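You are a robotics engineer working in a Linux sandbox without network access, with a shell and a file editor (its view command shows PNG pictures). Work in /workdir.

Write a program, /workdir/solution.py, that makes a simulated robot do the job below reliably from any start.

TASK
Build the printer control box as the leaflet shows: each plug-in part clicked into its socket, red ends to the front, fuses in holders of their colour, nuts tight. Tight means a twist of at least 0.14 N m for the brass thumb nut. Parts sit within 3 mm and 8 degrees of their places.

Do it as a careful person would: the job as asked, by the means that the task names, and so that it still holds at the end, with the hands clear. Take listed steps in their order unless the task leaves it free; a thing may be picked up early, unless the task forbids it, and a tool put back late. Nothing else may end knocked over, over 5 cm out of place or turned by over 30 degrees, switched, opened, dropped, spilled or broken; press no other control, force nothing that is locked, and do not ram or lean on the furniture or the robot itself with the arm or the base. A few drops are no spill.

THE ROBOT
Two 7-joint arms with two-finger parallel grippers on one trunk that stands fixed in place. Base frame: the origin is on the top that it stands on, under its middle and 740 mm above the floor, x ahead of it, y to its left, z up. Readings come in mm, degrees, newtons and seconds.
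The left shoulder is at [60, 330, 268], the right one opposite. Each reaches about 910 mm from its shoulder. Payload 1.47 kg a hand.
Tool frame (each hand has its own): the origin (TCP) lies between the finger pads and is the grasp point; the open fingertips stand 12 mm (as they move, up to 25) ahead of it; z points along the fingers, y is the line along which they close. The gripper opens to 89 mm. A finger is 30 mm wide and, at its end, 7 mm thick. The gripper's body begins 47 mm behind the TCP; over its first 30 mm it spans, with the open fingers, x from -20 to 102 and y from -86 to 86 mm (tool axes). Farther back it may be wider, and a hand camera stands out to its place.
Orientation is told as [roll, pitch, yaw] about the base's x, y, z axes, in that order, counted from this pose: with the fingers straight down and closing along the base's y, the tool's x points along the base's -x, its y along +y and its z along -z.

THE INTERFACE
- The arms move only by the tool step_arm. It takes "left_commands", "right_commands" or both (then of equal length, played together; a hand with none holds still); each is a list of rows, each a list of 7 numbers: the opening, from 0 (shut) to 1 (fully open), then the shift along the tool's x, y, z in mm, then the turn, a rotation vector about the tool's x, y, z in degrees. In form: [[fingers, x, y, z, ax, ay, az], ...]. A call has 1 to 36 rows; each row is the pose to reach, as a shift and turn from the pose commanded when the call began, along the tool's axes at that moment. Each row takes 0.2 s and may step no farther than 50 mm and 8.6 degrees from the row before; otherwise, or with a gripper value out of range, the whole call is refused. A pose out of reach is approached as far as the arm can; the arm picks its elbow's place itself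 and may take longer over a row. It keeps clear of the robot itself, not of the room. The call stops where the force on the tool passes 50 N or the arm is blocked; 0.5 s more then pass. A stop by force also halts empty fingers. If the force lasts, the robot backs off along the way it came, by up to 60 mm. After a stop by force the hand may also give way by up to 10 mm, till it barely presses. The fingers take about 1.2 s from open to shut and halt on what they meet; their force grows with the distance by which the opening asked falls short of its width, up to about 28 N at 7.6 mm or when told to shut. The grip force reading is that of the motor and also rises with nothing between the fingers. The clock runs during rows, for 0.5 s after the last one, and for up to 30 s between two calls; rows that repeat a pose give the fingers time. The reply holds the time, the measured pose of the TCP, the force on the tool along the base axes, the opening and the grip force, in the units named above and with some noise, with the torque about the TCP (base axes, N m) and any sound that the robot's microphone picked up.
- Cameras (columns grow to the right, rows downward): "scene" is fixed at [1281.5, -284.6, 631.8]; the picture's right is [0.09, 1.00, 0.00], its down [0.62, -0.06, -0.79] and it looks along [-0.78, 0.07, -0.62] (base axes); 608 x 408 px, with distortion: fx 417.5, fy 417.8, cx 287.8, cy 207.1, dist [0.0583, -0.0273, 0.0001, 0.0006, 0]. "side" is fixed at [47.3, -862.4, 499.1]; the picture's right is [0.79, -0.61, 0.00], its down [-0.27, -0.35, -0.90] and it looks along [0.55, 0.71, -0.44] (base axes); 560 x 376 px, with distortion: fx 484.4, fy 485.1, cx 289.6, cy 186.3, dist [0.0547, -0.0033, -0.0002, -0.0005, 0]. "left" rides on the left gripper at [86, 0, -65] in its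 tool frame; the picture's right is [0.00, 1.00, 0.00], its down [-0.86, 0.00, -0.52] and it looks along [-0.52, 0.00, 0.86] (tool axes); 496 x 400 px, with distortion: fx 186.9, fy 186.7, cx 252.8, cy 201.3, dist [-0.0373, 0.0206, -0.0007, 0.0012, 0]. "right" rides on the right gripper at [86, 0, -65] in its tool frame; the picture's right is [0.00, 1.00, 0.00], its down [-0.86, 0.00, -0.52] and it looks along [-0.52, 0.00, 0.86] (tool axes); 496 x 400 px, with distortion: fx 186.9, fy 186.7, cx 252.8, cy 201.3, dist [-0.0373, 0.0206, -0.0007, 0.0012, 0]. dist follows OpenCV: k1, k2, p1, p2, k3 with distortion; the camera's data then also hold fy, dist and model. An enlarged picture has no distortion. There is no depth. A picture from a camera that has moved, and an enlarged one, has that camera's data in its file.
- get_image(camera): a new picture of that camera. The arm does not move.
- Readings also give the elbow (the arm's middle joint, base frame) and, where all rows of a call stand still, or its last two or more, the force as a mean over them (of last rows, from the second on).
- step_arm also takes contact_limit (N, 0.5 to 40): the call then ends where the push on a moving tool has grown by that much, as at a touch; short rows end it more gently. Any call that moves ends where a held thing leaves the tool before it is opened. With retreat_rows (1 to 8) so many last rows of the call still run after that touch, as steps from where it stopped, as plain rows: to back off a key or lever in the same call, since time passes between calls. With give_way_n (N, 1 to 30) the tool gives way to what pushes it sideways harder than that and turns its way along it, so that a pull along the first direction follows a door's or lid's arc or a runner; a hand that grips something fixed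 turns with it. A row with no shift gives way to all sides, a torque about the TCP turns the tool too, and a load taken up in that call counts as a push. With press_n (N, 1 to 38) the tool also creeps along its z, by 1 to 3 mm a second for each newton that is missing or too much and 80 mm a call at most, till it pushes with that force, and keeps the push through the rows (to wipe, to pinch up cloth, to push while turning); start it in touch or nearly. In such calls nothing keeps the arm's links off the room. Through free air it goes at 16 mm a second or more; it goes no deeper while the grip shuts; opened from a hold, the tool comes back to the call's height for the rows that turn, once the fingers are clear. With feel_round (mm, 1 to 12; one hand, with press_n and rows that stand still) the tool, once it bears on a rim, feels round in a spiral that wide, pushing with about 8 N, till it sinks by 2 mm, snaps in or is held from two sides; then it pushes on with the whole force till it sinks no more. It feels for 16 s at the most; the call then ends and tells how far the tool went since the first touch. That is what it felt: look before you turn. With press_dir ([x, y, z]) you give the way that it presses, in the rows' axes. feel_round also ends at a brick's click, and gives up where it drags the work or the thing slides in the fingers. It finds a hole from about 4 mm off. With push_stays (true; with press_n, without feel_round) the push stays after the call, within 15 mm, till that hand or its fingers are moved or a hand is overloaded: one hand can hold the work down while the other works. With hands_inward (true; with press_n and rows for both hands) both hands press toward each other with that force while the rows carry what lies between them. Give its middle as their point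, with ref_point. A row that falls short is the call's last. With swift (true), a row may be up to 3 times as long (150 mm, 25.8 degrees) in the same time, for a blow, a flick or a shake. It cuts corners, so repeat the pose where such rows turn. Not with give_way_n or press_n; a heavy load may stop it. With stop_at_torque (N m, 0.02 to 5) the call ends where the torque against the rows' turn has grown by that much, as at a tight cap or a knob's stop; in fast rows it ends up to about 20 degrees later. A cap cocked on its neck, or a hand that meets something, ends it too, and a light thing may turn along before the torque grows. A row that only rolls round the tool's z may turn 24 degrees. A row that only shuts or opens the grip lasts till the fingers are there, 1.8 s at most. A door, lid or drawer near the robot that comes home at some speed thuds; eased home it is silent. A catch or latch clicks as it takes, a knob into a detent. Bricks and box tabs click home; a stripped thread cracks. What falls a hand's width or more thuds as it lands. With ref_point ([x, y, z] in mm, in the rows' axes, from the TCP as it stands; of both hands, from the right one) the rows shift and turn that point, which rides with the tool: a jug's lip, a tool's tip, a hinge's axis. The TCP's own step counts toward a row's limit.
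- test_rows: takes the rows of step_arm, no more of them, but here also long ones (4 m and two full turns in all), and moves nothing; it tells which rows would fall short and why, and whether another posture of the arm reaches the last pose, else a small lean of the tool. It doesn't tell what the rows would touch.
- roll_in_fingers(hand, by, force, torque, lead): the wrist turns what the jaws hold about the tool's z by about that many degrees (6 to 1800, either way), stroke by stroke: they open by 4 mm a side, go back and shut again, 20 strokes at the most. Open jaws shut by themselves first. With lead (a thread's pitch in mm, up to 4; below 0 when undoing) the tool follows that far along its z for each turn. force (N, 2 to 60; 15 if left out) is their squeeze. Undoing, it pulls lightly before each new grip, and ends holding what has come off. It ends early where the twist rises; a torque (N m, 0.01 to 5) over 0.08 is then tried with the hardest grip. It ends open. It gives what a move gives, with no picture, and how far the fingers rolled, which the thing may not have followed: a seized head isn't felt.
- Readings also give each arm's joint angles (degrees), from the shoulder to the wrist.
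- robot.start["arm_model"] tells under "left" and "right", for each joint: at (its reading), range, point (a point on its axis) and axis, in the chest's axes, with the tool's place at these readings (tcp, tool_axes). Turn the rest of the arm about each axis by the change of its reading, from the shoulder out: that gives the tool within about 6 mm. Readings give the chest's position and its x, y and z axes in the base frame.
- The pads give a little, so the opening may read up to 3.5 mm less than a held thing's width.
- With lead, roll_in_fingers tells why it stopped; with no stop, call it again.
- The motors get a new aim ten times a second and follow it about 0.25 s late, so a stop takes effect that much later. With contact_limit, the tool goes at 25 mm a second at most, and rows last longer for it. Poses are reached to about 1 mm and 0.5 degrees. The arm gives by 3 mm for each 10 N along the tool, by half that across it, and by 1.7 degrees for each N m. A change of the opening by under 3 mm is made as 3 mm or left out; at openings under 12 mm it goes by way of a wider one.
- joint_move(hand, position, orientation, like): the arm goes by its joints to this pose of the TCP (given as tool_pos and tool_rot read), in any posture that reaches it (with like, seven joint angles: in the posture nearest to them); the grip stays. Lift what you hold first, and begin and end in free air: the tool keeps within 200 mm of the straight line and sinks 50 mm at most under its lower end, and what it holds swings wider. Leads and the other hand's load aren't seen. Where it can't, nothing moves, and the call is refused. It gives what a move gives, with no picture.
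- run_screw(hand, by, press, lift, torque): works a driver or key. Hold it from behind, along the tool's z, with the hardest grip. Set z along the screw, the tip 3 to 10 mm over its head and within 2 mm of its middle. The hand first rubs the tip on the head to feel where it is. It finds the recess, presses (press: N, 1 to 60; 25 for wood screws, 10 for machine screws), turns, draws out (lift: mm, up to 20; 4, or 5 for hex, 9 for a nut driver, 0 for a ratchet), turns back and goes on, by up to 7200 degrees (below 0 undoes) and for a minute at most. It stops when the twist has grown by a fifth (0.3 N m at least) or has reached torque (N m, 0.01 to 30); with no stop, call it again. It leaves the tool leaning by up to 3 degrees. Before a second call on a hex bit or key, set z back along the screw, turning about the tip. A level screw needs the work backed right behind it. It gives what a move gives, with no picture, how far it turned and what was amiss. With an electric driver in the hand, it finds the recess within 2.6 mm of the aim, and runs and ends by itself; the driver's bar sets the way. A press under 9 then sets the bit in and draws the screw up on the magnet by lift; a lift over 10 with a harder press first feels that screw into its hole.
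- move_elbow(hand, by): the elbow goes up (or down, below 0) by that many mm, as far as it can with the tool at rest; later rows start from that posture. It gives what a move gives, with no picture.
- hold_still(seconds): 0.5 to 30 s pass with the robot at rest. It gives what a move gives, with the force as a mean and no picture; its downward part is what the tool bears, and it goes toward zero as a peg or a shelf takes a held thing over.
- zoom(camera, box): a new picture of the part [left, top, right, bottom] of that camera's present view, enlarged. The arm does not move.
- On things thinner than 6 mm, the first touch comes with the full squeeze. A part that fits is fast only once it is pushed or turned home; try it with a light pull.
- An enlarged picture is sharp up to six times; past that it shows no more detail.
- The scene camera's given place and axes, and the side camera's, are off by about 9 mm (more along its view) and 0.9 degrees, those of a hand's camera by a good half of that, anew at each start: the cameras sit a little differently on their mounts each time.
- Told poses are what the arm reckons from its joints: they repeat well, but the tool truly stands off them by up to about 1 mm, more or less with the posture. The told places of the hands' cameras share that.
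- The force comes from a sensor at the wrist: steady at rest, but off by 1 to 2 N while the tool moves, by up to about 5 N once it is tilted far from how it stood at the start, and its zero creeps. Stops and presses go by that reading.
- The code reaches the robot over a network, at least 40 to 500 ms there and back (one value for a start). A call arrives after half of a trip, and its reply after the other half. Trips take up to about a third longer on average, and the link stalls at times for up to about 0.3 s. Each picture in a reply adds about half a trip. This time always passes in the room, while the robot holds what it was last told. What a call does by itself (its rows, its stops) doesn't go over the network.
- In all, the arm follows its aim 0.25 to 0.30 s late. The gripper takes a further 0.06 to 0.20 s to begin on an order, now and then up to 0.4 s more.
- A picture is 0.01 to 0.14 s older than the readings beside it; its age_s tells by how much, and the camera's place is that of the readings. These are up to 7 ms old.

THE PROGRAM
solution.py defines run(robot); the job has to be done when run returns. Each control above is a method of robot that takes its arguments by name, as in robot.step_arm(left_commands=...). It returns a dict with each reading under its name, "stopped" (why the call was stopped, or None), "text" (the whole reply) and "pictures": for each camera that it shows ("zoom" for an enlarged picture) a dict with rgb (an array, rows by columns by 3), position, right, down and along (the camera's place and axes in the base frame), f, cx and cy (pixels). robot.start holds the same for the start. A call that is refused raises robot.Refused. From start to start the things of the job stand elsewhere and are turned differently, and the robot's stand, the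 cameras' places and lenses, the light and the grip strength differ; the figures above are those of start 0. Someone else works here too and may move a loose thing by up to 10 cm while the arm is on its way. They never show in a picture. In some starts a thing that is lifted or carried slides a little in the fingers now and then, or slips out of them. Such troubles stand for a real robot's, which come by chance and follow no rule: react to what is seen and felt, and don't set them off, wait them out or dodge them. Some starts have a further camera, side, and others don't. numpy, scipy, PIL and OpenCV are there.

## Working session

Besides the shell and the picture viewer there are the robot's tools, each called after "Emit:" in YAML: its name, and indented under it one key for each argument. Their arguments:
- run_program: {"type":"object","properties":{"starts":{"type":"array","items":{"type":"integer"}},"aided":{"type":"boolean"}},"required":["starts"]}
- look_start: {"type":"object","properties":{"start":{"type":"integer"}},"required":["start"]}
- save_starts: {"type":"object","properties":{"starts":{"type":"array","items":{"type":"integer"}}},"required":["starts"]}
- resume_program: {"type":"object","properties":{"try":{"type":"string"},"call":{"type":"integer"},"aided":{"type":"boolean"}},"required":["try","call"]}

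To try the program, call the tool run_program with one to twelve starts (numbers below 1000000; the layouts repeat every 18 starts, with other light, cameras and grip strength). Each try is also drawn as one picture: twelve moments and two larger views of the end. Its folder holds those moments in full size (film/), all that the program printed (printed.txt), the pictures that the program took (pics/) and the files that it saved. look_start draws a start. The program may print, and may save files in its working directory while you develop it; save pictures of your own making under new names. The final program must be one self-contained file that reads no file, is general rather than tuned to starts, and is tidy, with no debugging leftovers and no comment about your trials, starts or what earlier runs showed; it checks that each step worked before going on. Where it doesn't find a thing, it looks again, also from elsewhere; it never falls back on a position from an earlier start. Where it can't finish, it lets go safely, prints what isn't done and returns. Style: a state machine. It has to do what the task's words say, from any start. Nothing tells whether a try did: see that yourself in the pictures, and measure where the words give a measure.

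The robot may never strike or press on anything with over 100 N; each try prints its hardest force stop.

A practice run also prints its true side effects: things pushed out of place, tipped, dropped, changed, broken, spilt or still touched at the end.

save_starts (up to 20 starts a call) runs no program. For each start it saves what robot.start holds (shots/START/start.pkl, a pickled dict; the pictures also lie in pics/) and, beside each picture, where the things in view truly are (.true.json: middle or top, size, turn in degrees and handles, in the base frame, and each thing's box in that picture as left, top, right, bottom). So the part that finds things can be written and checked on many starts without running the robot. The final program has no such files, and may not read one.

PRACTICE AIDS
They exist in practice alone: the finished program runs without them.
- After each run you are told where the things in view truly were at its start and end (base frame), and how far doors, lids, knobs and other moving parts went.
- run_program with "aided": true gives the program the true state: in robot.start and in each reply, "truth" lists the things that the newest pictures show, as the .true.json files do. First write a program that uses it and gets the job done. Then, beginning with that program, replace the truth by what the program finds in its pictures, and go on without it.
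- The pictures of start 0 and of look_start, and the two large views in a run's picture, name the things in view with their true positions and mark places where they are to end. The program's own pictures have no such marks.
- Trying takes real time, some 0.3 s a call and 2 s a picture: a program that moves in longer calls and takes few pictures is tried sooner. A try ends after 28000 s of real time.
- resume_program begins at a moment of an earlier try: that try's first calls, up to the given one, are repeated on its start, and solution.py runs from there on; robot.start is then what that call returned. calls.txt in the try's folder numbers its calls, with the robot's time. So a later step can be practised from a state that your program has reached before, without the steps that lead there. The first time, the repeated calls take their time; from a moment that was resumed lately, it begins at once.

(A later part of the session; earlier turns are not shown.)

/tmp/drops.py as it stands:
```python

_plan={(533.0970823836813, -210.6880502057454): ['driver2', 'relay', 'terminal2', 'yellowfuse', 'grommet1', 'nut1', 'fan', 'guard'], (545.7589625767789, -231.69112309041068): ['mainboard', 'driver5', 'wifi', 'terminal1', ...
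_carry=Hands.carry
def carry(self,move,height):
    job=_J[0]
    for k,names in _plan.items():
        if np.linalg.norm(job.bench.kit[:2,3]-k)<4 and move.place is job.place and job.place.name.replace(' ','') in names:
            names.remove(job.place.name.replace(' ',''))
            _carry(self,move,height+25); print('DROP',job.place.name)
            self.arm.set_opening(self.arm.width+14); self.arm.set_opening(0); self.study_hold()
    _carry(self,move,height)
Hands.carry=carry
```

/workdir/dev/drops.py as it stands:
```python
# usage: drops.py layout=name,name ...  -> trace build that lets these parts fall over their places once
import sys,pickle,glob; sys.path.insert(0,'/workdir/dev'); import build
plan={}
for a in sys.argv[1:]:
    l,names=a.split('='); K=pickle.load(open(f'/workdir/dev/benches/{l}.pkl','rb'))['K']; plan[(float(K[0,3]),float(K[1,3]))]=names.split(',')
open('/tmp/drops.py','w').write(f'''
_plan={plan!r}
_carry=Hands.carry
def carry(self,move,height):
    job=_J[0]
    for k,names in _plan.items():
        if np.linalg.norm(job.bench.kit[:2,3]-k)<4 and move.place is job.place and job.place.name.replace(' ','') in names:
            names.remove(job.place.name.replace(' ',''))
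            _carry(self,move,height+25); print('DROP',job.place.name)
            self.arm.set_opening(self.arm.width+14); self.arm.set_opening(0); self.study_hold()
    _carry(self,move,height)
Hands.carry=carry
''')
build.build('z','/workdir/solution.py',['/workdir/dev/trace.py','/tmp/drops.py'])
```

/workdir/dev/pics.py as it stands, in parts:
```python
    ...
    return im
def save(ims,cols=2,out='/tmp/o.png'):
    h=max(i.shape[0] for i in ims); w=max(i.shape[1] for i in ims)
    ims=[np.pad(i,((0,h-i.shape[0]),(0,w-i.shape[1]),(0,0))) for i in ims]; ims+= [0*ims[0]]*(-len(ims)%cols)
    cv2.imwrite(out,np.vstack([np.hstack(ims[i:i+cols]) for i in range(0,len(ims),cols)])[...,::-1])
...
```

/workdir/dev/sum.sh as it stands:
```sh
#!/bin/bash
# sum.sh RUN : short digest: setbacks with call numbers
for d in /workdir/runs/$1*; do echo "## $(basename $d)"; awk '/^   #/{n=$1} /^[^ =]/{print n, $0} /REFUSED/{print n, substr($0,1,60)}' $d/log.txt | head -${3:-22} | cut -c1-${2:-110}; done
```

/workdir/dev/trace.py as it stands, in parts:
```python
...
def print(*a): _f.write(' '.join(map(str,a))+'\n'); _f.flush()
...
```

Emit:
run_program:
  starts: [198,202,200,201,204,205,206,208,209,210,212,215]
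  aided: true

```text
start 198: the program ran to its end; ended at 2352 s after 1703 calls; force stops 0; side effects: none; picture: runs/027_start198/film.png
truly, at the start (base frame, mm): green mainboard middle [332.0, -96.0, 30.0], turned -2.0 degrees; cable grommet middle [464.0, -117.0, 22.0], turned 2.0 degrees; cable grommet middle [496.0, -316.0, 22.0], turned 134.0 degrees; control box lid middle [782.0, -116.0, 33.0], turned -2.0 degrees; stepper driver middle [198.0, -90.0, 19.0], turned 69.0 degrees; stepper driver middle [262.0, -249.0, 19.0], turned 11.0 degrees; stepper driver middle [260.0, -345.0, 7.0], turned 137.0 degrees; stepper driver middle [562.0, -306.0, 19.0], turned 90.0 degrees; stepper driver middle [390.0, -199.0, 22.0], turned -2.0 degrees; terminal block middle [175.0, -200.0, 18.0], turned -14.0 degrees; terminal block middle [353.0, -320.0, 18.0], turned -44.0 degrees; terminal block middle [360.0, -201.0, 18.0], turned 61.0 degrees; red fuse middle [665.0, -281.0, 21.0], turned -2.0 degrees; yellow fuse middle [715.0, -283.0, 21.0], turned -2.0 degrees; wifi module middle [748.0, -332.0, 20.0], turned 45.0 degrees; blue relay middle [914.0, -277.0, 9.0], turned -97.0 degrees
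truly, at the end (base frame, mm): green mainboard middle [568.0, -260.0, 39.0], turned -18.0 degrees; cable grommet middle [464.0, -117.0, 22.0], turned 2.0 degrees; cable grommet middle [496.0, -316.0, 22.0], turned 134.0 degrees; control box lid middle [782.0, -116.0, 33.0], turned -2.0 degrees; stepper driver middle [598.0, -241.0, 41.0], turned -18.0 degrees; stepper driver middle [576.0, -234.0, 40.0], turned -18.0 degrees; stepper driver middle [620.0, -248.0, 42.0], turned -19.0 degrees; stepper driver middle [554.0, -227.0, 39.0], turned -18.0 degrees; stepper driver middle [532.0, -220.0, 38.0], turned -18.0 degrees; terminal block middle [516.0, -278.0, 40.0], turned -19.0 degrees; terminal block middle [539.0, -285.0, 41.0], turned -18.0 degrees; terminal block middle [562.0, -293.0, 42.0], turned -18.0 degrees; red fuse middle [633.0, -280.0, 19.0], turned 123.0 degrees; yellow fuse middle [604.0, -304.0, 44.0], turned 162.0 degrees; wifi module middle [523.0, -249.0, 37.0], turned -18.0 degrees; blue relay middle [609.0, -276.0, 43.0], turned 162.0 degrees

start 202: the program ran to its end; ended at 2109 s after 1147 calls; force stops 0; side effects: none; picture: runs/027_start202/film.png
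truly, at the start (base frame, mm): green mainboard middle [349.0, -110.0, 28.0], turned -5.0 degrees; cable grommet middle [518.0, -80.0, 20.0], turned 123.0 degrees; cable grommet middle [552.0, -347.0, 20.0], turned 175.0 degrees; control box lid middle [850.0, -104.0, 30.0], turned -101.0 degrees; stepper driver middle [265.0, -303.0, 16.0], turned -54.0 degrees; stepper driver middle [239.0, -251.0, 16.0], turned -110.0 degrees; stepper driver middle [245.0, -361.0, 4.0], turned 156.0 degrees; stepper driver middle [420.0, -293.0, 16.0], turned -154.0 degrees; stepper driver middle [376.0, -254.0, 16.0], turned -122.0 degrees; terminal block middle [164.0, -232.0, 3.0], turned 163.0 degrees; terminal block middle [341.0, -280.0, 19.0], turned -5.0 degrees; terminal block middle [466.0, -304.0, 15.0], turned 49.0 degrees; red fuse middle [675.0, -306.0, 19.0], turned -5.0 degrees; yellow fuse middle [725.0, -310.0, 19.0], turned -5.0 degrees; wifi module middle [900.0, -255.0, 17.0], turned -80.0 degrees; blue relay middle [850.0, -243.0, 16.0], turned -35.0 degrees
truly, at the end (base frame, mm): green mainboard middle [547.0, -231.0, 30.0], turned -4.0 degrees; cable grommet middle [518.0, -80.0, 20.0], turned 123.0 degrees; cable grommet middle [552.0, -347.0, 20.0], turned 175.0 degrees; control box lid middle [851.0, -104.0, 30.0], turned -101.0 degrees; stepper driver middle [572.0, -206.0, 32.0], turned -4.0 degrees; stepper driver middle [549.0, -205.0, 32.0], turned -4.0 degrees; stepper driver middle [595.0, -208.0, 32.0], turned -4.0 degrees; stepper driver middle [503.0, -201.0, 32.0], turned -4.0 degrees; stepper driver middle [526.0, -203.0, 32.0], turned -4.0 degrees; terminal block middle [525.0, -263.0, 31.0], turned -4.0 degrees; terminal block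 middle [470.0, -234.0, 20.0], turned 92.0 degrees; terminal block middle [501.0, -261.0, 31.0], turned -4.0 degrees; red fuse middle [675.0, -306.0, 19.0], turned -5.0 degrees; yellow fuse middle [725.0, -310.0, 19.0], turned -5.0 degrees; wifi module middle [500.0, -231.0, 29.0], turned -4.0 degrees; blue relay middle [590.0, -238.0, 32.0], turned 176.0 degrees

start 200: the program ran to its end; ended at 2438 s after 1183 calls; force stops 0; side effects: none; picture: runs/027_start200/film.png
truly, at the start (base frame, mm): green mainboard middle [737.0, 224.0, 31.0], turned -169.0 degrees; cable grommet middle [606.0, 214.0, 22.0], turned 3.0 degrees; cable grommet middle [614.0, 120.0, 6.0], turned -8.0 degrees; control box lid middle [295.0, 138.0, 33.0], turned -169.0 degrees; stepper driver middle [888.0, 353.0, 14.0], turned 16.0 degrees; stepper driver middle [739.0, 323.0, 19.0], turned 126.0 degrees; stepper driver middle [717.0, 438.0, 19.0], turned 42.0 degrees; stepper driver middle [687.0, 336.0, 19.0], turned -117.0 degrees; stepper driver middle [570.0, 380.0, 19.0], turned 86.0 degrees; terminal block middle [848.0, 452.0, 18.0], turned -174.0 degrees; terminal block middle [649.0, 428.0, 18.0], turned 68.0 degrees; terminal block middle [504.0, 380.0, 18.0], turned 144.0 degrees; red fuse middle [371.0, 326.0, 22.0], turned -169.0 degrees; yellow fuse middle [322.0, 316.0, 22.0], turned -169.0 degrees; wifi module middle [177.0, 346.0, 20.0], turned 123.0 degrees; blue relay middle [183.0, 209.0, 19.0], turned -142.0 degrees
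truly, at the end (base frame, mm): green mainboard middle [517.0, 287.0, 33.0], turned -169.0 degrees; cable grommet middle [601.0, 315.0, 46.0], turned 11.0 degrees; cable grommet middle [432.0, 258.0, 46.0], turned -169.0 degrees; control box lid middle [516.0, 287.0, 49.0], turned -169.0 degrees; stepper driver middle [476.0, 252.0, 35.0], turned -169.0 degrees; stepper driver middle [522.0, 261.0, 35.0], turned -169.0 degrees; stepper driver middle [544.0, 265.0, 35.0], turned -169.0 degrees; stepper driver middle [499.0, 256.0, 35.0], turned -169.0 degrees; stepper driver middle [567.0, 269.0, 35.0], turned -169.0 degrees; terminal block middle [505.0, 319.0, 34.0], turned -169.0 degrees; terminal block middle [553.0, 328.0, 34.0], turned -169.0 degrees; terminal block middle [529.0, 323.0, 34.0], turned -169.0 degrees; red fuse middle [482.0, 312.0, 34.0], turned -169.0 degrees; yellow fuse middle [464.0, 308.0, 34.0], turned -169.0 degrees; wifi module middle [561.0, 298.0, 32.0], turned -169.0 degrees; blue relay middle [473.0, 281.0, 35.0], turned -169.0 degrees

start 201: the program ran to its end; ended at 2339 s after 1198 calls; force stops 0; side effects: none; picture: runs/027_start201/film.png
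truly, at the start (base frame, mm): green mainboard middle [360.0, -85.0, 30.0], turned 0.0 degrees; cable grommet middle [504.0, -46.0, 21.0], turned 130.0 degrees; cable grommet middle [521.0, -291.0, 21.0], turned 18.0 degrees; control box lid middle [810.0, -87.0, 32.0], turned 0.0 degrees; stepper driver middle [184.0, -207.0, 8.0], turned 173.0 degrees; stepper driver middle [199.0, -268.0, 18.0], turned 47.0 degrees; stepper driver middle [226.0, -89.0, 18.0], turned 165.0 degrees; stepper driver middle [440.0, -226.0, 18.0], turned 75.0 degrees; stepper driver middle [421.0, -186.0, 22.0], turned 0.0 degrees; terminal block middle [270.0, -220.0, 17.0], turned -163.0 degrees; terminal block middle [682.0, -308.0, 17.0], turned -44.0 degrees; terminal block middle [408.0, -282.0, 17.0], turned -137.0 degrees; red fuse middle [649.0, -271.0, 13.0], turned 46.0 degrees; yellow fuse middle [749.0, -257.0, 21.0], turned 0.0 degrees; wifi module middle [914.0, -186.0, 19.0], turned 153.0 degrees; blue relay middle [886.0, -338.0, 8.0], turned 73.0 degrees
truly, at the end (base frame, mm): green mainboard middle [565.0, -191.0, 32.0], turned 0.0 degrees; cable grommet middle [477.0, -203.0, 45.0], turned 180.0 degrees; cable grommet middle [653.0, -180.0, 45.0], turned 0.0 degrees; control box lid middle [565.0, -190.0, 48.0], turned 0.0 degrees; stepper driver middle [589.0, -165.0, 34.0], turned -1.0 degrees; stepper driver middle [566.0, -165.0, 34.0], turned -1.0 degrees; stepper driver middle [543.0, -164.0, 34.0], turned 0.0 degrees; stepper driver middle [612.0, -165.0, 34.0], turned 0.0 degrees; stepper driver middle [520.0, -164.0, 34.0], turned 0.0 degrees; terminal block middle [546.0, -225.0, 33.0], turned -1.0 degrees; terminal block middle [522.0, -224.0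, 33.0], turned -1.0 degrees; terminal block middle [570.0, -225.0, 33.0], turned -1.0 degrees; red fuse middle [594.0, -223.0, 33.0], turned 180.0 degrees; yellow fuse middle [613.0, -223.0, 33.0], turned 0.0 degrees; wifi module middle [519.0, -194.0, 31.0], turned 0.0 degrees; blue relay middle [609.0, -195.0, 34.0], turned -1.0 degrees

start 204: the program ran to its end; ended at 2177 s after 1134 calls; force stops 0; side effects: none; picture: runs/027_start204/film.png
truly, at the start (base frame, mm): green mainboard middle [352.0, -162.0, 30.0], turned -12.0 degrees; cable grommet middle [483.0, -174.0, 22.0], turned -12.0 degrees; cable grommet middle [543.0, -221.0, 22.0], turned -49.0 degrees; control box lid middle [879.0, -217.0, 31.0], turned 59.0 degrees; stepper driver middle [226.0, -346.0, 18.0], turned 59.0 degrees; stepper driver middle [258.0, -165.0, 18.0], turned 174.0 degrees; stepper driver middle [300.0, -230.0, 18.0], turned -84.0 degrees; stepper driver middle [353.0, -284.0, 18.0], turned -55.0 degrees; stepper driver middle [428.0, -374.0, 18.0], turned -152.0 degrees; terminal block middle [233.0, -248.0, 17.0], turned -98.0 degrees; terminal block middle [344.0, -367.0, 17.0], turned 91.0 degrees; terminal block middle [493.0, -377.0, 17.0], turned -11.0 degrees; red fuse middle [650.0, -399.0, 21.0], turned -12.0 degrees; yellow fuse middle [704.0, -385.0, 13.0], turned 68.0 degrees; wifi module middle [718.0, -505.0, 6.0], turned 99.0 degrees; blue relay middle [856.0, -437.0, 18.0], turned 65.0 degrees
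truly, at the end (base frame, mm): green mainboard middle [532.0, -307.0, 32.0], turned -12.0 degrees; cable grommet middle [443.0, -300.0, 46.0], turned -12.0 degrees; cable grommet middle [621.0, -314.0, 46.0], turned -12.0 degrees; control box lid middle [533.0, -307.0, 48.0], turned -12.0 degrees; stepper driver middle [515.0, -276.0, 34.0], turned -12.0 degrees; stepper driver middle [582.0, -291.0, 34.0], turned -12.0 degrees; stepper driver middle [537.0, -281.0, 34.0], turned -12.0 degrees; stepper driver middle [560.0, -286.0, 34.0], turned -12.0 degrees; stepper driver middle [492.0, -271.0, 34.0], turned -12.0 degrees; terminal block middle [530.0, -341.0, 33.0], turned -12.0 degrees; terminal block middle [506.0, -336.0, 33.0], turned -12.0 degrees; terminal block middle [483.0, -331.0, 33.0], turned -12.0 degrees; red fuse middle [553.0, -344.0, 33.0], turned -12.0 degrees; yellow fuse middle [572.0, -348.0, 33.0], turned -12.0 degrees; wifi module middle [486.0, -300.0, 31.0], turned -12.0 degrees; blue relay middle [574.0, -319.0, 34.0], turned 168.0 degrees

start 205: the program ran to its end; ended at 2564 s after 1398 calls; force stops 0; side effects: none; picture: runs/027_start205/film.png
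truly, at the start (base frame, mm): green mainboard middle [340.0, -152.0, 23.0], turned -13.0 degrees; cable grommet middle [465.0, -149.0, 15.0], turned 178.0 degrees; cable grommet middle [586.0, -151.0, 15.0], turned -133.0 degrees; control box lid middle [854.0, -263.0, 25.0], turned -99.0 degrees; stepper driver middle [244.0, -380.0, 4.0], turned -104.0 degrees; stepper driver middle [129.0, -250.0, 2.0], turned 143.0 degrees; stepper driver middle [236.0, -170.0, 11.0], turned -42.0 degrees; stepper driver middle [365.0, -313.0, 11.0], turned -108.0 degrees; stepper driver middle [405.0, -266.0, 11.0], turned 78.0 degrees; terminal block middle [207.0, -299.0, 10.0], turned 178.0 degrees; terminal block middle [480.0, -416.0, 10.0], turned 170.0 degrees; terminal block middle [378.0, -345.0, 10.0], turned 163.0 degrees; red fuse middle [640.0, -416.0, 7.0], turned -170.0 degrees; yellow fuse middle [679.0, -408.0, 14.0], turned -13.0 degrees; wifi module middle [714.0, -498.0, 4.0], turned -65.0 degrees; blue relay middle [833.0, -492.0, 12.0], turned -56.0 degrees
truly, at the end (base frame, mm): green mainboard middle [515.0, -302.0, 25.0], turned -13.0 degrees; cable grommet middle [426.0, -292.0, 39.0], turned 167.0 degrees; cable grommet middle [604.0, -311.0, 39.0], turned 166.0 degrees; control box lid middle [516.0, -302.0, 42.0], turned -13.0 degrees; stepper driver middle [544.0, -281.0, 27.0], turned -13.0 degrees; stepper driver middle [566.0, -287.0, 27.0], turned -14.0 degrees; stepper driver middle [521.0, -276.0, 27.0], turned -13.0 degrees; stepper driver middle [477.0, -265.0, 27.0], turned -13.0 degrees; stepper driver middle [499.0, -271.0, 27.0], turned -14.0 degrees; terminal block middle [466.0, -324.0, 27.0], turned -13.0 degrees; terminal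 block middle [489.0, -330.0, 27.0], turned -14.0 degrees; terminal block middle [512.0, -335.0, 27.0], turned -13.0 degrees; red fuse middle [536.0, -339.0, 26.0], turned -13.0 degrees; yellow fuse middle [555.0, -343.0, 26.0], turned -13.0 degrees; wifi module middle [470.0, -294.0, 25.0], turned -13.0 degrees; blue relay middle [557.0, -315.0, 27.0], turned 167.0 degrees

start 206: the program ran to its end; ended at 2173 s after 1117 calls; force stops 0; side effects: none; picture: runs/027_start206/film.png
truly, at the start (base frame, mm): green mainboard middle [765.0, 229.0, 21.0], turned -167.0 degrees; cable grommet middle [599.0, 143.0, 13.0], turned -41.0 degrees; cable grommet middle [514.0, 382.0, 13.0], turned -78.0 degrees; control box lid middle [328.0, 125.0, 24.0], turned -167.0 degrees; stepper driver middle [806.0, 326.0, 10.0], turned 144.0 degrees; stepper driver middle [775.0, 494.0, -2.0], turned -123.0 degrees; stepper driver middle [763.0, 444.0, 10.0], turned -100.0 degrees; stepper driver middle [673.0, 305.0, 10.0], turned -57.0 degrees; stepper driver middle [703.0, 377.0, 10.0], turned 57.0 degrees; terminal block middle [919.0, 355.0, -4.0], turned -43.0 degrees; terminal block middle [700.0, 420.0, 8.0], turned -136.0 degrees; terminal block middle [656.0, 367.0, 8.0], turned 112.0 degrees; red fuse middle [395.0, 316.0, 12.0], turned -167.0 degrees; yellow fuse middle [347.0, 305.0, 12.0], turned -167.0 degrees; wifi module middle [236.0, 299.0, 11.0], turned 36.0 degrees; blue relay middle [147.0, 167.0, -2.0], turned 145.0 degrees
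truly, at the end (base frame, mm): green mainboard middle [542.0, 285.0, 23.0], turned -167.0 degrees; cable grommet middle [458.0, 253.0, 37.0], turned 13.0 degrees; cable grommet middle [625.0, 317.0, 37.0], turned -166.0 degrees; control box lid middle [542.0, 284.0, 40.0], turned -167.0 degrees; stepper driver middle [526.0, 254.0, 25.0], turned -167.0 degrees; stepper driver middle [503.0, 248.0, 25.0], turned -167.0 degrees; stepper driver middle [593.0, 269.0, 25.0], turned -167.0 degrees; stepper driver middle [548.0, 259.0, 25.0], turned -167.0 degrees; stepper driver middle [571.0, 264.0, 25.0], turned -167.0 degrees; terminal block middle [529.0, 316.0, 25.0], turned -166.0 degrees; terminal block middle [553.0, 322.0, 25.0], turned -166.0 degrees; terminal block middle [576.0, 327.0, 25.0], turned -167.0 degrees; red fuse middle [507.0, 308.0, 25.0], turned -167.0 degrees; yellow fuse middle [488.0, 304.0, 24.0], turned -167.0 degrees; wifi module middle [586.0, 298.0, 23.0], turned -167.0 degrees; blue relay middle [498.0, 278.0, 25.0], turned -167.0 degrees

start 208: the program ran to its end; ended at 2295 s after 1193 calls; force stops 0; side effects: none; picture: runs/027_start208/film.png
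truly, at the start (base frame, mm): green mainboard middle [364.0, -83.0, 27.0], turned 1.0 degrees; cable grommet middle [554.0, -96.0, 19.0], turned 170.0 degrees; cable grommet middle [649.0, -279.0, 19.0], turned 117.0 degrees; control box lid middle [898.0, -83.0, 29.0], turned -179.0 degrees; stepper driver middle [253.0, -267.0, 15.0], turned 153.0 degrees; stepper driver middle [315.0, -206.0, 15.0], turned 33.0 degrees; stepper driver middle [360.0, -263.0, 15.0], turned 46.0 degrees; stepper driver middle [381.0, -183.0, 19.0], turned 1.0 degrees; stepper driver middle [437.0, -250.0, 15.0], turned 132.0 degrees; terminal block middle [202.0, -110.0, 14.0], turned -167.0 degrees; terminal block middle [521.0, -304.0, 14.0], turned 147.0 degrees; terminal block middle [406.0, -225.0, 14.0], turned -93.0 degrees; red fuse middle [699.0, -278.0, 10.0], turned 171.0 degrees; yellow fuse middle [756.0, -249.0, 18.0], turned 1.0 degrees; wifi module middle [819.0, -287.0, 16.0], turned -143.0 degrees; blue relay middle [916.0, -282.0, 15.0], turned 5.0 degrees
truly, at the end (base frame, mm): green mainboard middle [571.0, -186.0, 29.0], turned 0.0 degrees; cable grommet middle [483.0, -198.0, 43.0], turned -180.0 degrees; cable grommet middle [659.0, -173.0, 43.0], turned -180.0 degrees; control box lid middle [572.0, -185.0, 45.0], turned -180.0 degrees; stepper driver middle [548.0, -159.0, 31.0], turned 1.0 degrees; stepper driver middle [617.0, -159.0, 31.0], turned 0.0 degrees; stepper driver middle [594.0, -159.0, 31.0], turned 0.0 degrees; stepper driver middle [525.0, -159.0, 31.0], turned 0.0 degrees; stepper driver middle [571.0, -159.0, 31.0], turned 0.0 degrees; terminal block middle [553.0, -219.0, 30.0], turned 0.0 degrees; terminal block middle [577.0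, -219.0, 30.0], turned 0.0 degrees; terminal block middle [529.0, -219.0, 30.0], turned 0.0 degrees; red fuse middle [601.0, -216.0, 30.0], turned -179.0 degrees; yellow fuse middle [620.0, -216.0, 30.0], turned 1.0 degrees; wifi module middle [525.0, -189.0, 28.0], turned 0.0 degrees; blue relay middle [615.0, -188.0, 31.0], turned -180.0 degrees

start 209: the program ran to its end; ended at 2178 s after 1244 calls; force stops 0; side effects: none; picture: runs/027_start209/film.png
truly, at the start (base frame, mm): green mainboard middle [338.0, -122.0, 27.0], turned -12.0 degrees; cable grommet middle [585.0, -85.0, 8.0], turned 171.0 degrees; cable grommet middle [485.0, -180.0, 19.0], turned -117.0 degrees; control box lid middle [778.0, -215.0, 30.0], turned -12.0 degrees; stepper driver middle [282.0, -329.0, 16.0], turned -120.0 degrees; stepper driver middle [200.0, -224.0, 16.0], turned 98.0 degrees; stepper driver middle [186.0, -258.0, 16.0], turned 67.0 degrees; stepper driver middle [498.0, -348.0, 16.0], turned -48.0 degrees; stepper driver middle [395.0, -287.0, 16.0], turned -91.0 degrees; terminal block middle [122.0, -245.0, 4.0], turned 80.0 degrees; terminal block middle [407.0, -347.0, 15.0], turned 19.0 degrees; terminal block middle [447.0, -329.0, 15.0], turned 72.0 degrees; red fuse middle [635.0, -359.0, 18.0], turned -12.0 degrees; yellow fuse middle [684.0, -369.0, 18.0], turned -12.0 degrees; wifi module middle [809.0, -339.0, 17.0], turned -12.0 degrees; blue relay middle [831.0, -483.0, 4.0], turned -35.0 degrees
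truly, at the end (base frame, mm): green mainboard middle [517.0, -267.0, 29.0], turned -12.0 degrees; cable grommet middle [606.0, -274.0, 43.0], turned 168.0 degrees; cable grommet middle [428.0, -260.0, 43.0], turned 168.0 degrees; control box lid middle [518.0, -266.0, 46.0], turned -12.0 degrees; stepper driver middle [522.0, -241.0, 31.0], turned -12.0 degrees; stepper driver middle [500.0, -236.0, 31.0], turned -13.0 degrees; stepper driver middle [477.0, -231.0, 31.0], turned -12.0 degrees; stepper driver middle [545.0, -246.0, 31.0], turned -12.0 degrees; stepper driver middle [567.0, -251.0, 31.0], turned -12.0 degrees; terminal block middle [514.0, -300.0, 31.0], turned -13.0 degrees; terminal block middle [491.0, -295.0, 31.0], turned -13.0 degrees; terminal block middle [468.0, -290.0, 31.0], turned -13.0 degrees; red fuse middle [538.0, -303.0, 30.0], turned -12.0 degrees; yellow fuse middle [557.0, -308.0, 30.0], turned -12.0 degrees; wifi module middle [471.0, -260.0, 29.0], turned -13.0 degrees; blue relay middle [559.0, -279.0, 31.0], turned 167.0 degrees

start 210: the program ran to its end; ended at 2421 s after 1213 calls; force stops 0; side effects: none; picture: runs/027_start210/film.png
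truly, at the start (base frame, mm): green mainboard middle [663.0, -38.0, 24.0], turned 170.0 degrees; cable grommet middle [435.0, 225.0, 16.0], turned 82.0 degrees; cable grommet middle [531.0, -65.0, 16.0], turned -29.0 degrees; control box lid middle [220.0, 41.0, 26.0], turned 170.0 degrees; stepper driver middle [770.0, -41.0, 12.0], turned 169.0 degrees; stepper driver middle [791.0, 196.0, 0.0], turned -70.0 degrees; stepper driver middle [873.0, 85.0, 0.0], turned 28.0 degrees; stepper driver middle [664.0, 63.0, 16.0], turned 170.0 degrees; stepper driver middle [511.0, 175.0, 12.0], turned -137.0 degrees; terminal block middle [801.0, 136.0, 11.0], turned -34.0 degrees; terminal block middle [689.0, 168.0, 11.0], turned -100.0 degrees; terminal block middle [649.0, 108.0, 11.0], turned -145.0 degrees; red fuse middle [358.0, 189.0, 15.0], turned 170.0 degrees; yellow fuse middle [313.0, 222.0, 8.0], turned -132.0 degrees; wifi module middle [153.0, 308.0, 2.0], turned 2.0 degrees; blue relay middle [164.0, 234.0, 13.0], turned 86.0 degrees
truly, at the end (base frame, mm): green mainboard middle [480.0, 100.0, 26.0], turned 170.0 degrees; cable grommet middle [569.0, 97.0, 40.0], turned -10.0 degrees; cable grommet middle [390.0, 105.0, 40.0], turned -10.0 degrees; control box lid middle [480.0, 101.0, 43.0], turned 170.0 degrees; stepper driver middle [475.0, 74.0, 28.0], turned 170.0 degrees; stepper driver middle [452.0, 78.0, 28.0], turned 170.0 degrees; stepper driver middle [430.0, 83.0, 28.0], turned 170.0 degrees; stepper driver middle [520.0, 66.0, 28.0], turned 170.0 degrees; stepper driver middle [498.0, 70.0, 28.0], turned 170.0 degrees; terminal block middle [481.0, 134.0, 28.0], turned 170.0 degrees; terminal block middle [528.0, 125.0, 28.0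], turned 170.0 degrees; terminal block middle [505.0, 130.0, 28.0], turned 169.0 degrees; red fuse middle [457.0, 136.0, 28.0], turned 169.0 degrees; yellow fuse middle [438.0, 140.0, 27.0], turned -10.0 degrees; wifi module middle [526.0, 95.0, 26.0], turned 170.0 degrees; blue relay middle [437.0, 111.0, 28.0], turned 170.0 degrees

start 212: the program ran to its end; ended at 2363 s after 1204 calls; force stops 0; side effects: none; picture: runs/027_start212/film.png
truly, at the start (base frame, mm): green mainboard middle [312.0, -92.0, 23.0], turned -6.0 degrees; cable grommet middle [620.0, -49.0, -2.0], turned 91.0 degrees; cable grommet middle [497.0, -125.0, 15.0], turned 105.0 degrees; control box lid middle [760.0, -141.0, 26.0], turned -6.0 degrees; stepper driver middle [222.0, -254.0, 12.0], turned 84.0 degrees; stepper driver middle [271.0, -306.0, 12.0], turned 154.0 degrees; stepper driver middle [183.0, -94.0, 12.0], turned 18.0 degrees; stepper driver middle [317.0, -193.0, 15.0], turned -6.0 degrees; stepper driver middle [335.0, -251.0, 12.0], turned -101.0 degrees; terminal block middle [254.0, -201.0, 10.0], turned 132.0 degrees; terminal block middle [341.0, -310.0, 10.0], turned -122.0 degrees; terminal block middle [392.0, -233.0, 10.0], turned -83.0 degrees; red fuse middle [654.0, -302.0, 7.0], turned 77.0 degrees; yellow fuse middle [681.0, -304.0, 14.0], turned -6.0 degrees; wifi module middle [727.0, -361.0, 13.0], turned -166.0 degrees; blue relay middle [831.0, -330.0, 12.0], turned -38.0 degrees
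truly, at the end (base frame, mm): green mainboard middle [505.0, -219.0, 25.0], turned -7.0 degrees; cable grommet middle [595.0, -216.0, 39.0], turned -7.0 degrees; cable grommet middle [416.0, -221.0, 39.0], turned 173.0 degrees; control box lid middle [506.0, -219.0, 42.0], turned -6.0 degrees; stepper driver middle [485.0, -190.0, 27.0], turned -7.0 degrees; stepper driver middle [508.0, -192.0, 27.0], turned -7.0 degrees; stepper driver middle [554.0, -198.0, 27.0], turned -7.0 degrees; stepper driver middle [462.0, -187.0, 27.0], turned -7.0 degrees; stepper driver middle [531.0, -195.0, 27.0], turned -7.0 degrees; terminal block middle [506.0, -253.0, 27.0], turned -7.0 degrees; terminal block middle [458.0, -247.0, 27.0], turned -7.0 degrees; terminal block middle [482.0, -250.0, 27.0], turned -7.0 degrees; red fuse middle [530.0, -253.0, 26.0], turned -7.0 degrees; yellow fuse middle [549.0, -255.0, 26.0], turned -7.0 degrees; wifi module middle [459.0, -217.0, 25.0], turned -7.0 degrees; blue relay middle [548.0, -227.0, 27.0], turned 173.0 degrees

start 215: the program ran to its end; ended at 2229 s after 1334 calls; force stops 0; side effects: none; picture: runs/027_start215/film.png
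truly, at the start (base frame, mm): green mainboard middle [747.0, 220.0, 29.0], turned -170.0 degrees; cable grommet middle [605.0, 214.0, 20.0], turned 114.0 degrees; cable grommet middle [444.0, 358.0, 20.0], turned 171.0 degrees; control box lid middle [253.0, 135.0, 31.0], turned 173.0 degrees; stepper driver middle [767.0, 484.0, 7.0], turned 134.0 degrees; stepper driver middle [818.0, 380.0, 17.0], turned -137.0 degrees; stepper driver middle [900.0, 278.0, 17.0], turned -23.0 degrees; stepper driver middle [661.0, 298.0, 17.0], turned 29.0 degrees; stepper driver middle [686.0, 355.0, 17.0], turned 108.0 degrees; terminal block middle [738.0, 478.0, 4.0], turned -32.0 degrees; terminal block middle [670.0, 438.0, 16.0], turned -39.0 degrees; terminal block middle [690.0, 401.0, 16.0], turned -155.0 degrees; red fuse middle [398.0, 311.0, 12.0], turned -156.0 degrees; yellow fuse middle [333.0, 316.0, 20.0], turned -170.0 degrees; wifi module middle [165.0, 294.0, 18.0], turned 71.0 degrees; blue relay middle [253.0, 310.0, 17.0], turned 160.0 degrees
truly, at the end (base frame, mm): green mainboard middle [526.0, 286.0, 31.0], turned -170.0 degrees; cable grommet middle [611.0, 313.0, 44.0], turned -170.0 degrees; cable grommet middle [441.0, 259.0, 44.0], turned -170.0 degrees; control box lid middle [527.0, 286.0, 47.0], turned -170.0 degrees; stepper driver middle [531.0, 260.0, 33.0], turned -170.0 degrees; stepper driver middle [576.0, 268.0, 33.0], turned -170.0 degrees; stepper driver middle [508.0, 256.0, 33.0], turned -170.0 degrees; stepper driver middle [485.0, 252.0, 33.0], turned -170.0 degrees; stepper driver middle [553.0, 264.0, 33.0], turned -170.0 degrees; terminal block middle [515.0, 318.0, 32.0], turned -170.0 degrees; terminal block middle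 [539.0, 322.0, 32.0], turned -170.0 degrees; terminal block middle [563.0, 326.0, 32.0], turned -170.0 degrees; red fuse middle [492.0, 311.0, 32.0], turned 10.0 degrees; yellow fuse middle [473.0, 308.0, 33.0], turned -170.0 degrees; wifi module middle [571.0, 297.0, 30.0], turned -170.0 degrees; blue relay middle [482.0, 281.0, 33.0], turned 10.0 degrees
```

```bash
cd /workdir && cp -r src /tmp/src_027 && dev/sum.sh 027 14 100
```

```text
## 027_start198
#193 DROP driv
#196 driver 2:
#554 DROP rela
#557 relay: th
#752 DROP term
#755 terminal 
#875    REFUSE
#903 terminal 
#931    REFUSE
#990 DROP yell
#993 yellow fu
#1034 yellow f
#1045 yellow f
#1056 yellow f
#1188 red fuse
#1221 red fuse
#1255 red fuse
#1277 red fuse
#1297 red fuse
#1386 red fuse
#1406 red fuse
#1451 red fuse
#1542 red fuse
#1619 red fuse
#1695 Tracebac
#1695 RuntimeE
#1695 END 2351
## 027_start200
#193    REFUSE
#637    REFUSE
#1181 The cont
#1181 END 2437
## 027_start201
#138 driver 2:
#363 driver 5:
#574    REFUSE
#634    REFUSE
#1196 The cont
#1196 END 2339
## 027_start202
#84 DROP mainb
#87 mainboard:
#161    REFUSE
#241    REFUSE
#372 driver 4:
#424    REFUSE
#528 DROP driv
#531 driver 5:
#620 DROP wifi
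#623 wifi: the
#799 DROP term
#802 terminal 
#852    REFUSE
#930    REFUSE
#983 terminal 
#999 terminal 
#1013 terminal
#1027 terminal
#1041 terminal
#1055 terminal
#1069 terminal
#1083 terminal
#1097 terminal
#1111 terminal
#1125 terminal
#1139 terminal
#1142 Not done
#1142 END 2109
## 027_start204
#119    REFUSE
#293    REFUSE
#456    REFUSE
#597    REFUSE
#666 terminal 
#964 lid: the 
#1130 The cont
#1130 END 2176
## 027_start205
#336    REFUSE
#574    REFUSE
#770 terminal 
#848 terminal 
#859 terminal 
#870 terminal 
#881 terminal 
#893 terminal 
#1221 nut 1: t
#1396 The cont
#1396 END 2563
## 027_start206
#655    REFUSE
#1116 The cont
#1116 END 2172
## 027_start208
#1025 nut 1: t
#1193 The cont
#1193 END 2294
## 027_start209
#218 driver 3:
#367 driver 5:
#378 driver 5:
#390 driver 5:
#525    REFUSE
#525    REFUSE
#605    REFUSE
#802 yellow fu
#1107 nut 2: t
#1241 The cont
#1241 END 2178
## 027_start210
#658 terminal 
#869    REFUSE
#1107 fan: the
#1212 The cont
#1212 END 2420
## 027_start212
#239    REFUSE
#328    REFUSE
#522 terminal 
#1202 The cont
#1202 END 2362
## 027_start215
#161 driver 2:
#397 driver 5:
#461    REFUSE
#576    REFUSE
#900 red fuse:
#926 red fuse:
#942 red fuse:
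#1015    REFUS
#1267    REFUS
#1268    REFUS
#1269    REFUS
#1269    REFUS
#1270 guard: j
#1289 guard: t
#1327 The cont
#1327 END 2229
```

```bash
cd /workdir && dev/sum.sh 027 130 40 | grep -v REFUSED | grep -v "^#[0-9]* The control" | awk '{k=$0; sub(/^#[0-9]+ /,"",k); if(k!=p) print; p=k}' | sed 's/027_start//' | cut -c1-120
```

```text
## 198
#193 DROP driver 2
#196 driver 2: the part has slipped out of the fingers
#554 DROP relay
#557 relay: the part has slipped out of the fingers
#752 DROP terminal 2
#755 terminal 2: the part has slipped out of the fingers
#903 terminal 3: the arm did not get there: stopped (right hand): the held thing left the tool; the commanded pose is no
#990 DROP yellow fuse
#993 yellow fuse: the part has slipped out of the fingers
#1034 yellow fuse: the fingers met something 6 mm above their grasp
#1045 yellow fuse: the fingers met something 5 mm above their grasp
#1056 yellow fuse: the fingers met something 4 mm above their grasp
#1188 red fuse: the arm could not rise: stopped in row 2 (right hand): the held thing left the tool; the commanded pose 
#1221 red fuse: the arm did not get there: stopped (right hand): the held thing left the tool; the commanded pose is now
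#1255 red fuse: the part is not where it was seen
#1297 red fuse: no such part is in view
#1386 red fuse: the part is not where it was seen
#1406 red fuse: no such part is in view
#1695 Traceback (most recent call last):
#1695 RuntimeError: call cap
#1695 END 2351.1 cpu 521.413112093 MB 359
## 200
#1181 END 2437.3 cpu 135.261309138 MB 353
## 201
#138 driver 2: the part is not seen under the hand
#363 driver 5: the part is not where it was seen
#1196 END 2339.2 cpu 165.182182936 MB 361
## 202
#84 DROP mainboard
#87 mainboard: the part has slipped out of the fingers
#372 driver 4: the fingers shut on nothing
#528 DROP driver 5
#531 driver 5: the part has slipped out of the fingers
#620 DROP wifi
#623 wifi: the part has slipped out of the fingers
#799 DROP terminal 1
#802 terminal 1: the part has slipped out of the fingers
#983 terminal 3: no grasp reaches the part
#1142 Not done: terminal 3, yellow fuse, red fuse, grommet 1, grommet 2, lid, nut 1, nut 2, fan, guard.
#1142 END 2109.1 cpu 788.161981153 MB 372
## 204
#666 terminal 2: the part is not seen under the hand
#964 lid: the part is not seen under the hand
#1130 END 2176.4 cpu 115.088540466 MB 346
## 205
#770 terminal 2: the fingers met something 8 mm above their grasp
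#848 terminal 3: the fingers met something 8 mm above their grasp
#893 terminal 3: the fingers met something 3 mm above their grasp
#1221 nut 1: the part is not where it was seen
#1396 END 2563.9 cpu 189.490032713 MB 359
## 206
#1116 END 2172.8 cpu 123.699060684 MB 350
## 208
#1025 nut 1: the arm did not get there: stopped (right hand): the held thing left the tool; the commanded pose is now th
#1193 END 2294.7 cpu 133.114728734 MB 352
## 209
#218 driver 3: the fingers met something 27 mm above their grasp
#367 driver 5: the fingers met something 29 mm above their grasp
#378 driver 5: the fingers met something 28 mm above their grasp
#390 driver 5: the fingers met something 27 mm above their grasp
#802 yellow fuse: the part has slipped out of the fingers
#1107 nut 2: the part is not where it was seen
#1241 END 2178.1 cpu 141.656300386 MB 352
## 210
#658 terminal 2: the part is not where it was seen
#1107 fan: the part has slipped out of the fingers
#1212 END 2420.6 cpu 139.401137391 MB 351
## 212
#522 terminal 1: the part is not where it was seen
#1202 END 2362.4 cpu 133.639174713 MB 355
## 215
#161 driver 2: the part is not seen under the hand
#397 driver 5: the part is not where it was seen
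#900 red fuse: the fingers shut on nothing
#926 red fuse: the part is not seen under the hand
#942 red fuse: the fingers shut on nothing
#1270 guard: joint_move was refused: it found no way there; nothing moved
#1289 guard: the part met something above the board
#1327 END 2229.1 cpu 188.450730607 MB 352
```

```bash
cd /workdir && cat > dev/ends.py <<'E'
# ends.py RUN : crops of the last film frame around the box
import sys,glob,cv2,numpy as np
ims=[]
for d in sorted(glob.glob(f'/workdir/runs/{sys.argv[1]}_*')):
    im=cv2.imread(sorted(glob.glob(d+'/film/*.png'))[-1]); h=cv2.cvtColor(im,cv2.COLOR_BGR2HSV)
    m=cv2.GaussianBlur((((h[...,0]>4)&(h[...,0]<14))&(h[...,1]>170)&(h[...,2]>60)).astype('f4'),(0,0),12); m[:,:150]=0;m[:130]=0
    y,x=np.unravel_index(m.argmax(),m.shape); c=cv2.resize(cv2.getRectSubPix(im,(130,100),(float(x),float(y-12))),None,fx=2.5,fy=2.5,interpolation=cv2.INTER_CUBIC)
    cv2.putText(c,d.split('start')[1],(4,18),0,.6,(0,255,255),2); ims.append(c)
ims+=[0*ims[0]]*(-len(ims)%4); cv2.imwrite('/tmp/o.png',np.vstack([np.hstack(ims[i:i+4]) for i in range(0,len(ims),4)]))
E
python3 dev/ends.py 027; ls runs/027_start200/film; ls runs/027_start200/pics | wc -l; ls runs/027_start200/pics | tail -3; python3 -c "
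import cv2; print(cv2.imread('/workdir/runs/027_start200/film.png').shape)"
```

```text
00_0s.png
01_48s.png
02_129s.png
03_235s.png
04_363s.png
05_556s.png
06_809s.png
07_998s.png
08_1233s.png
09_1596s.png
10_2016s.png
11_2438s.png
548
992_zoom.png
999_zoom.json
999_zoom.png
(1000, 1280, 3)
```

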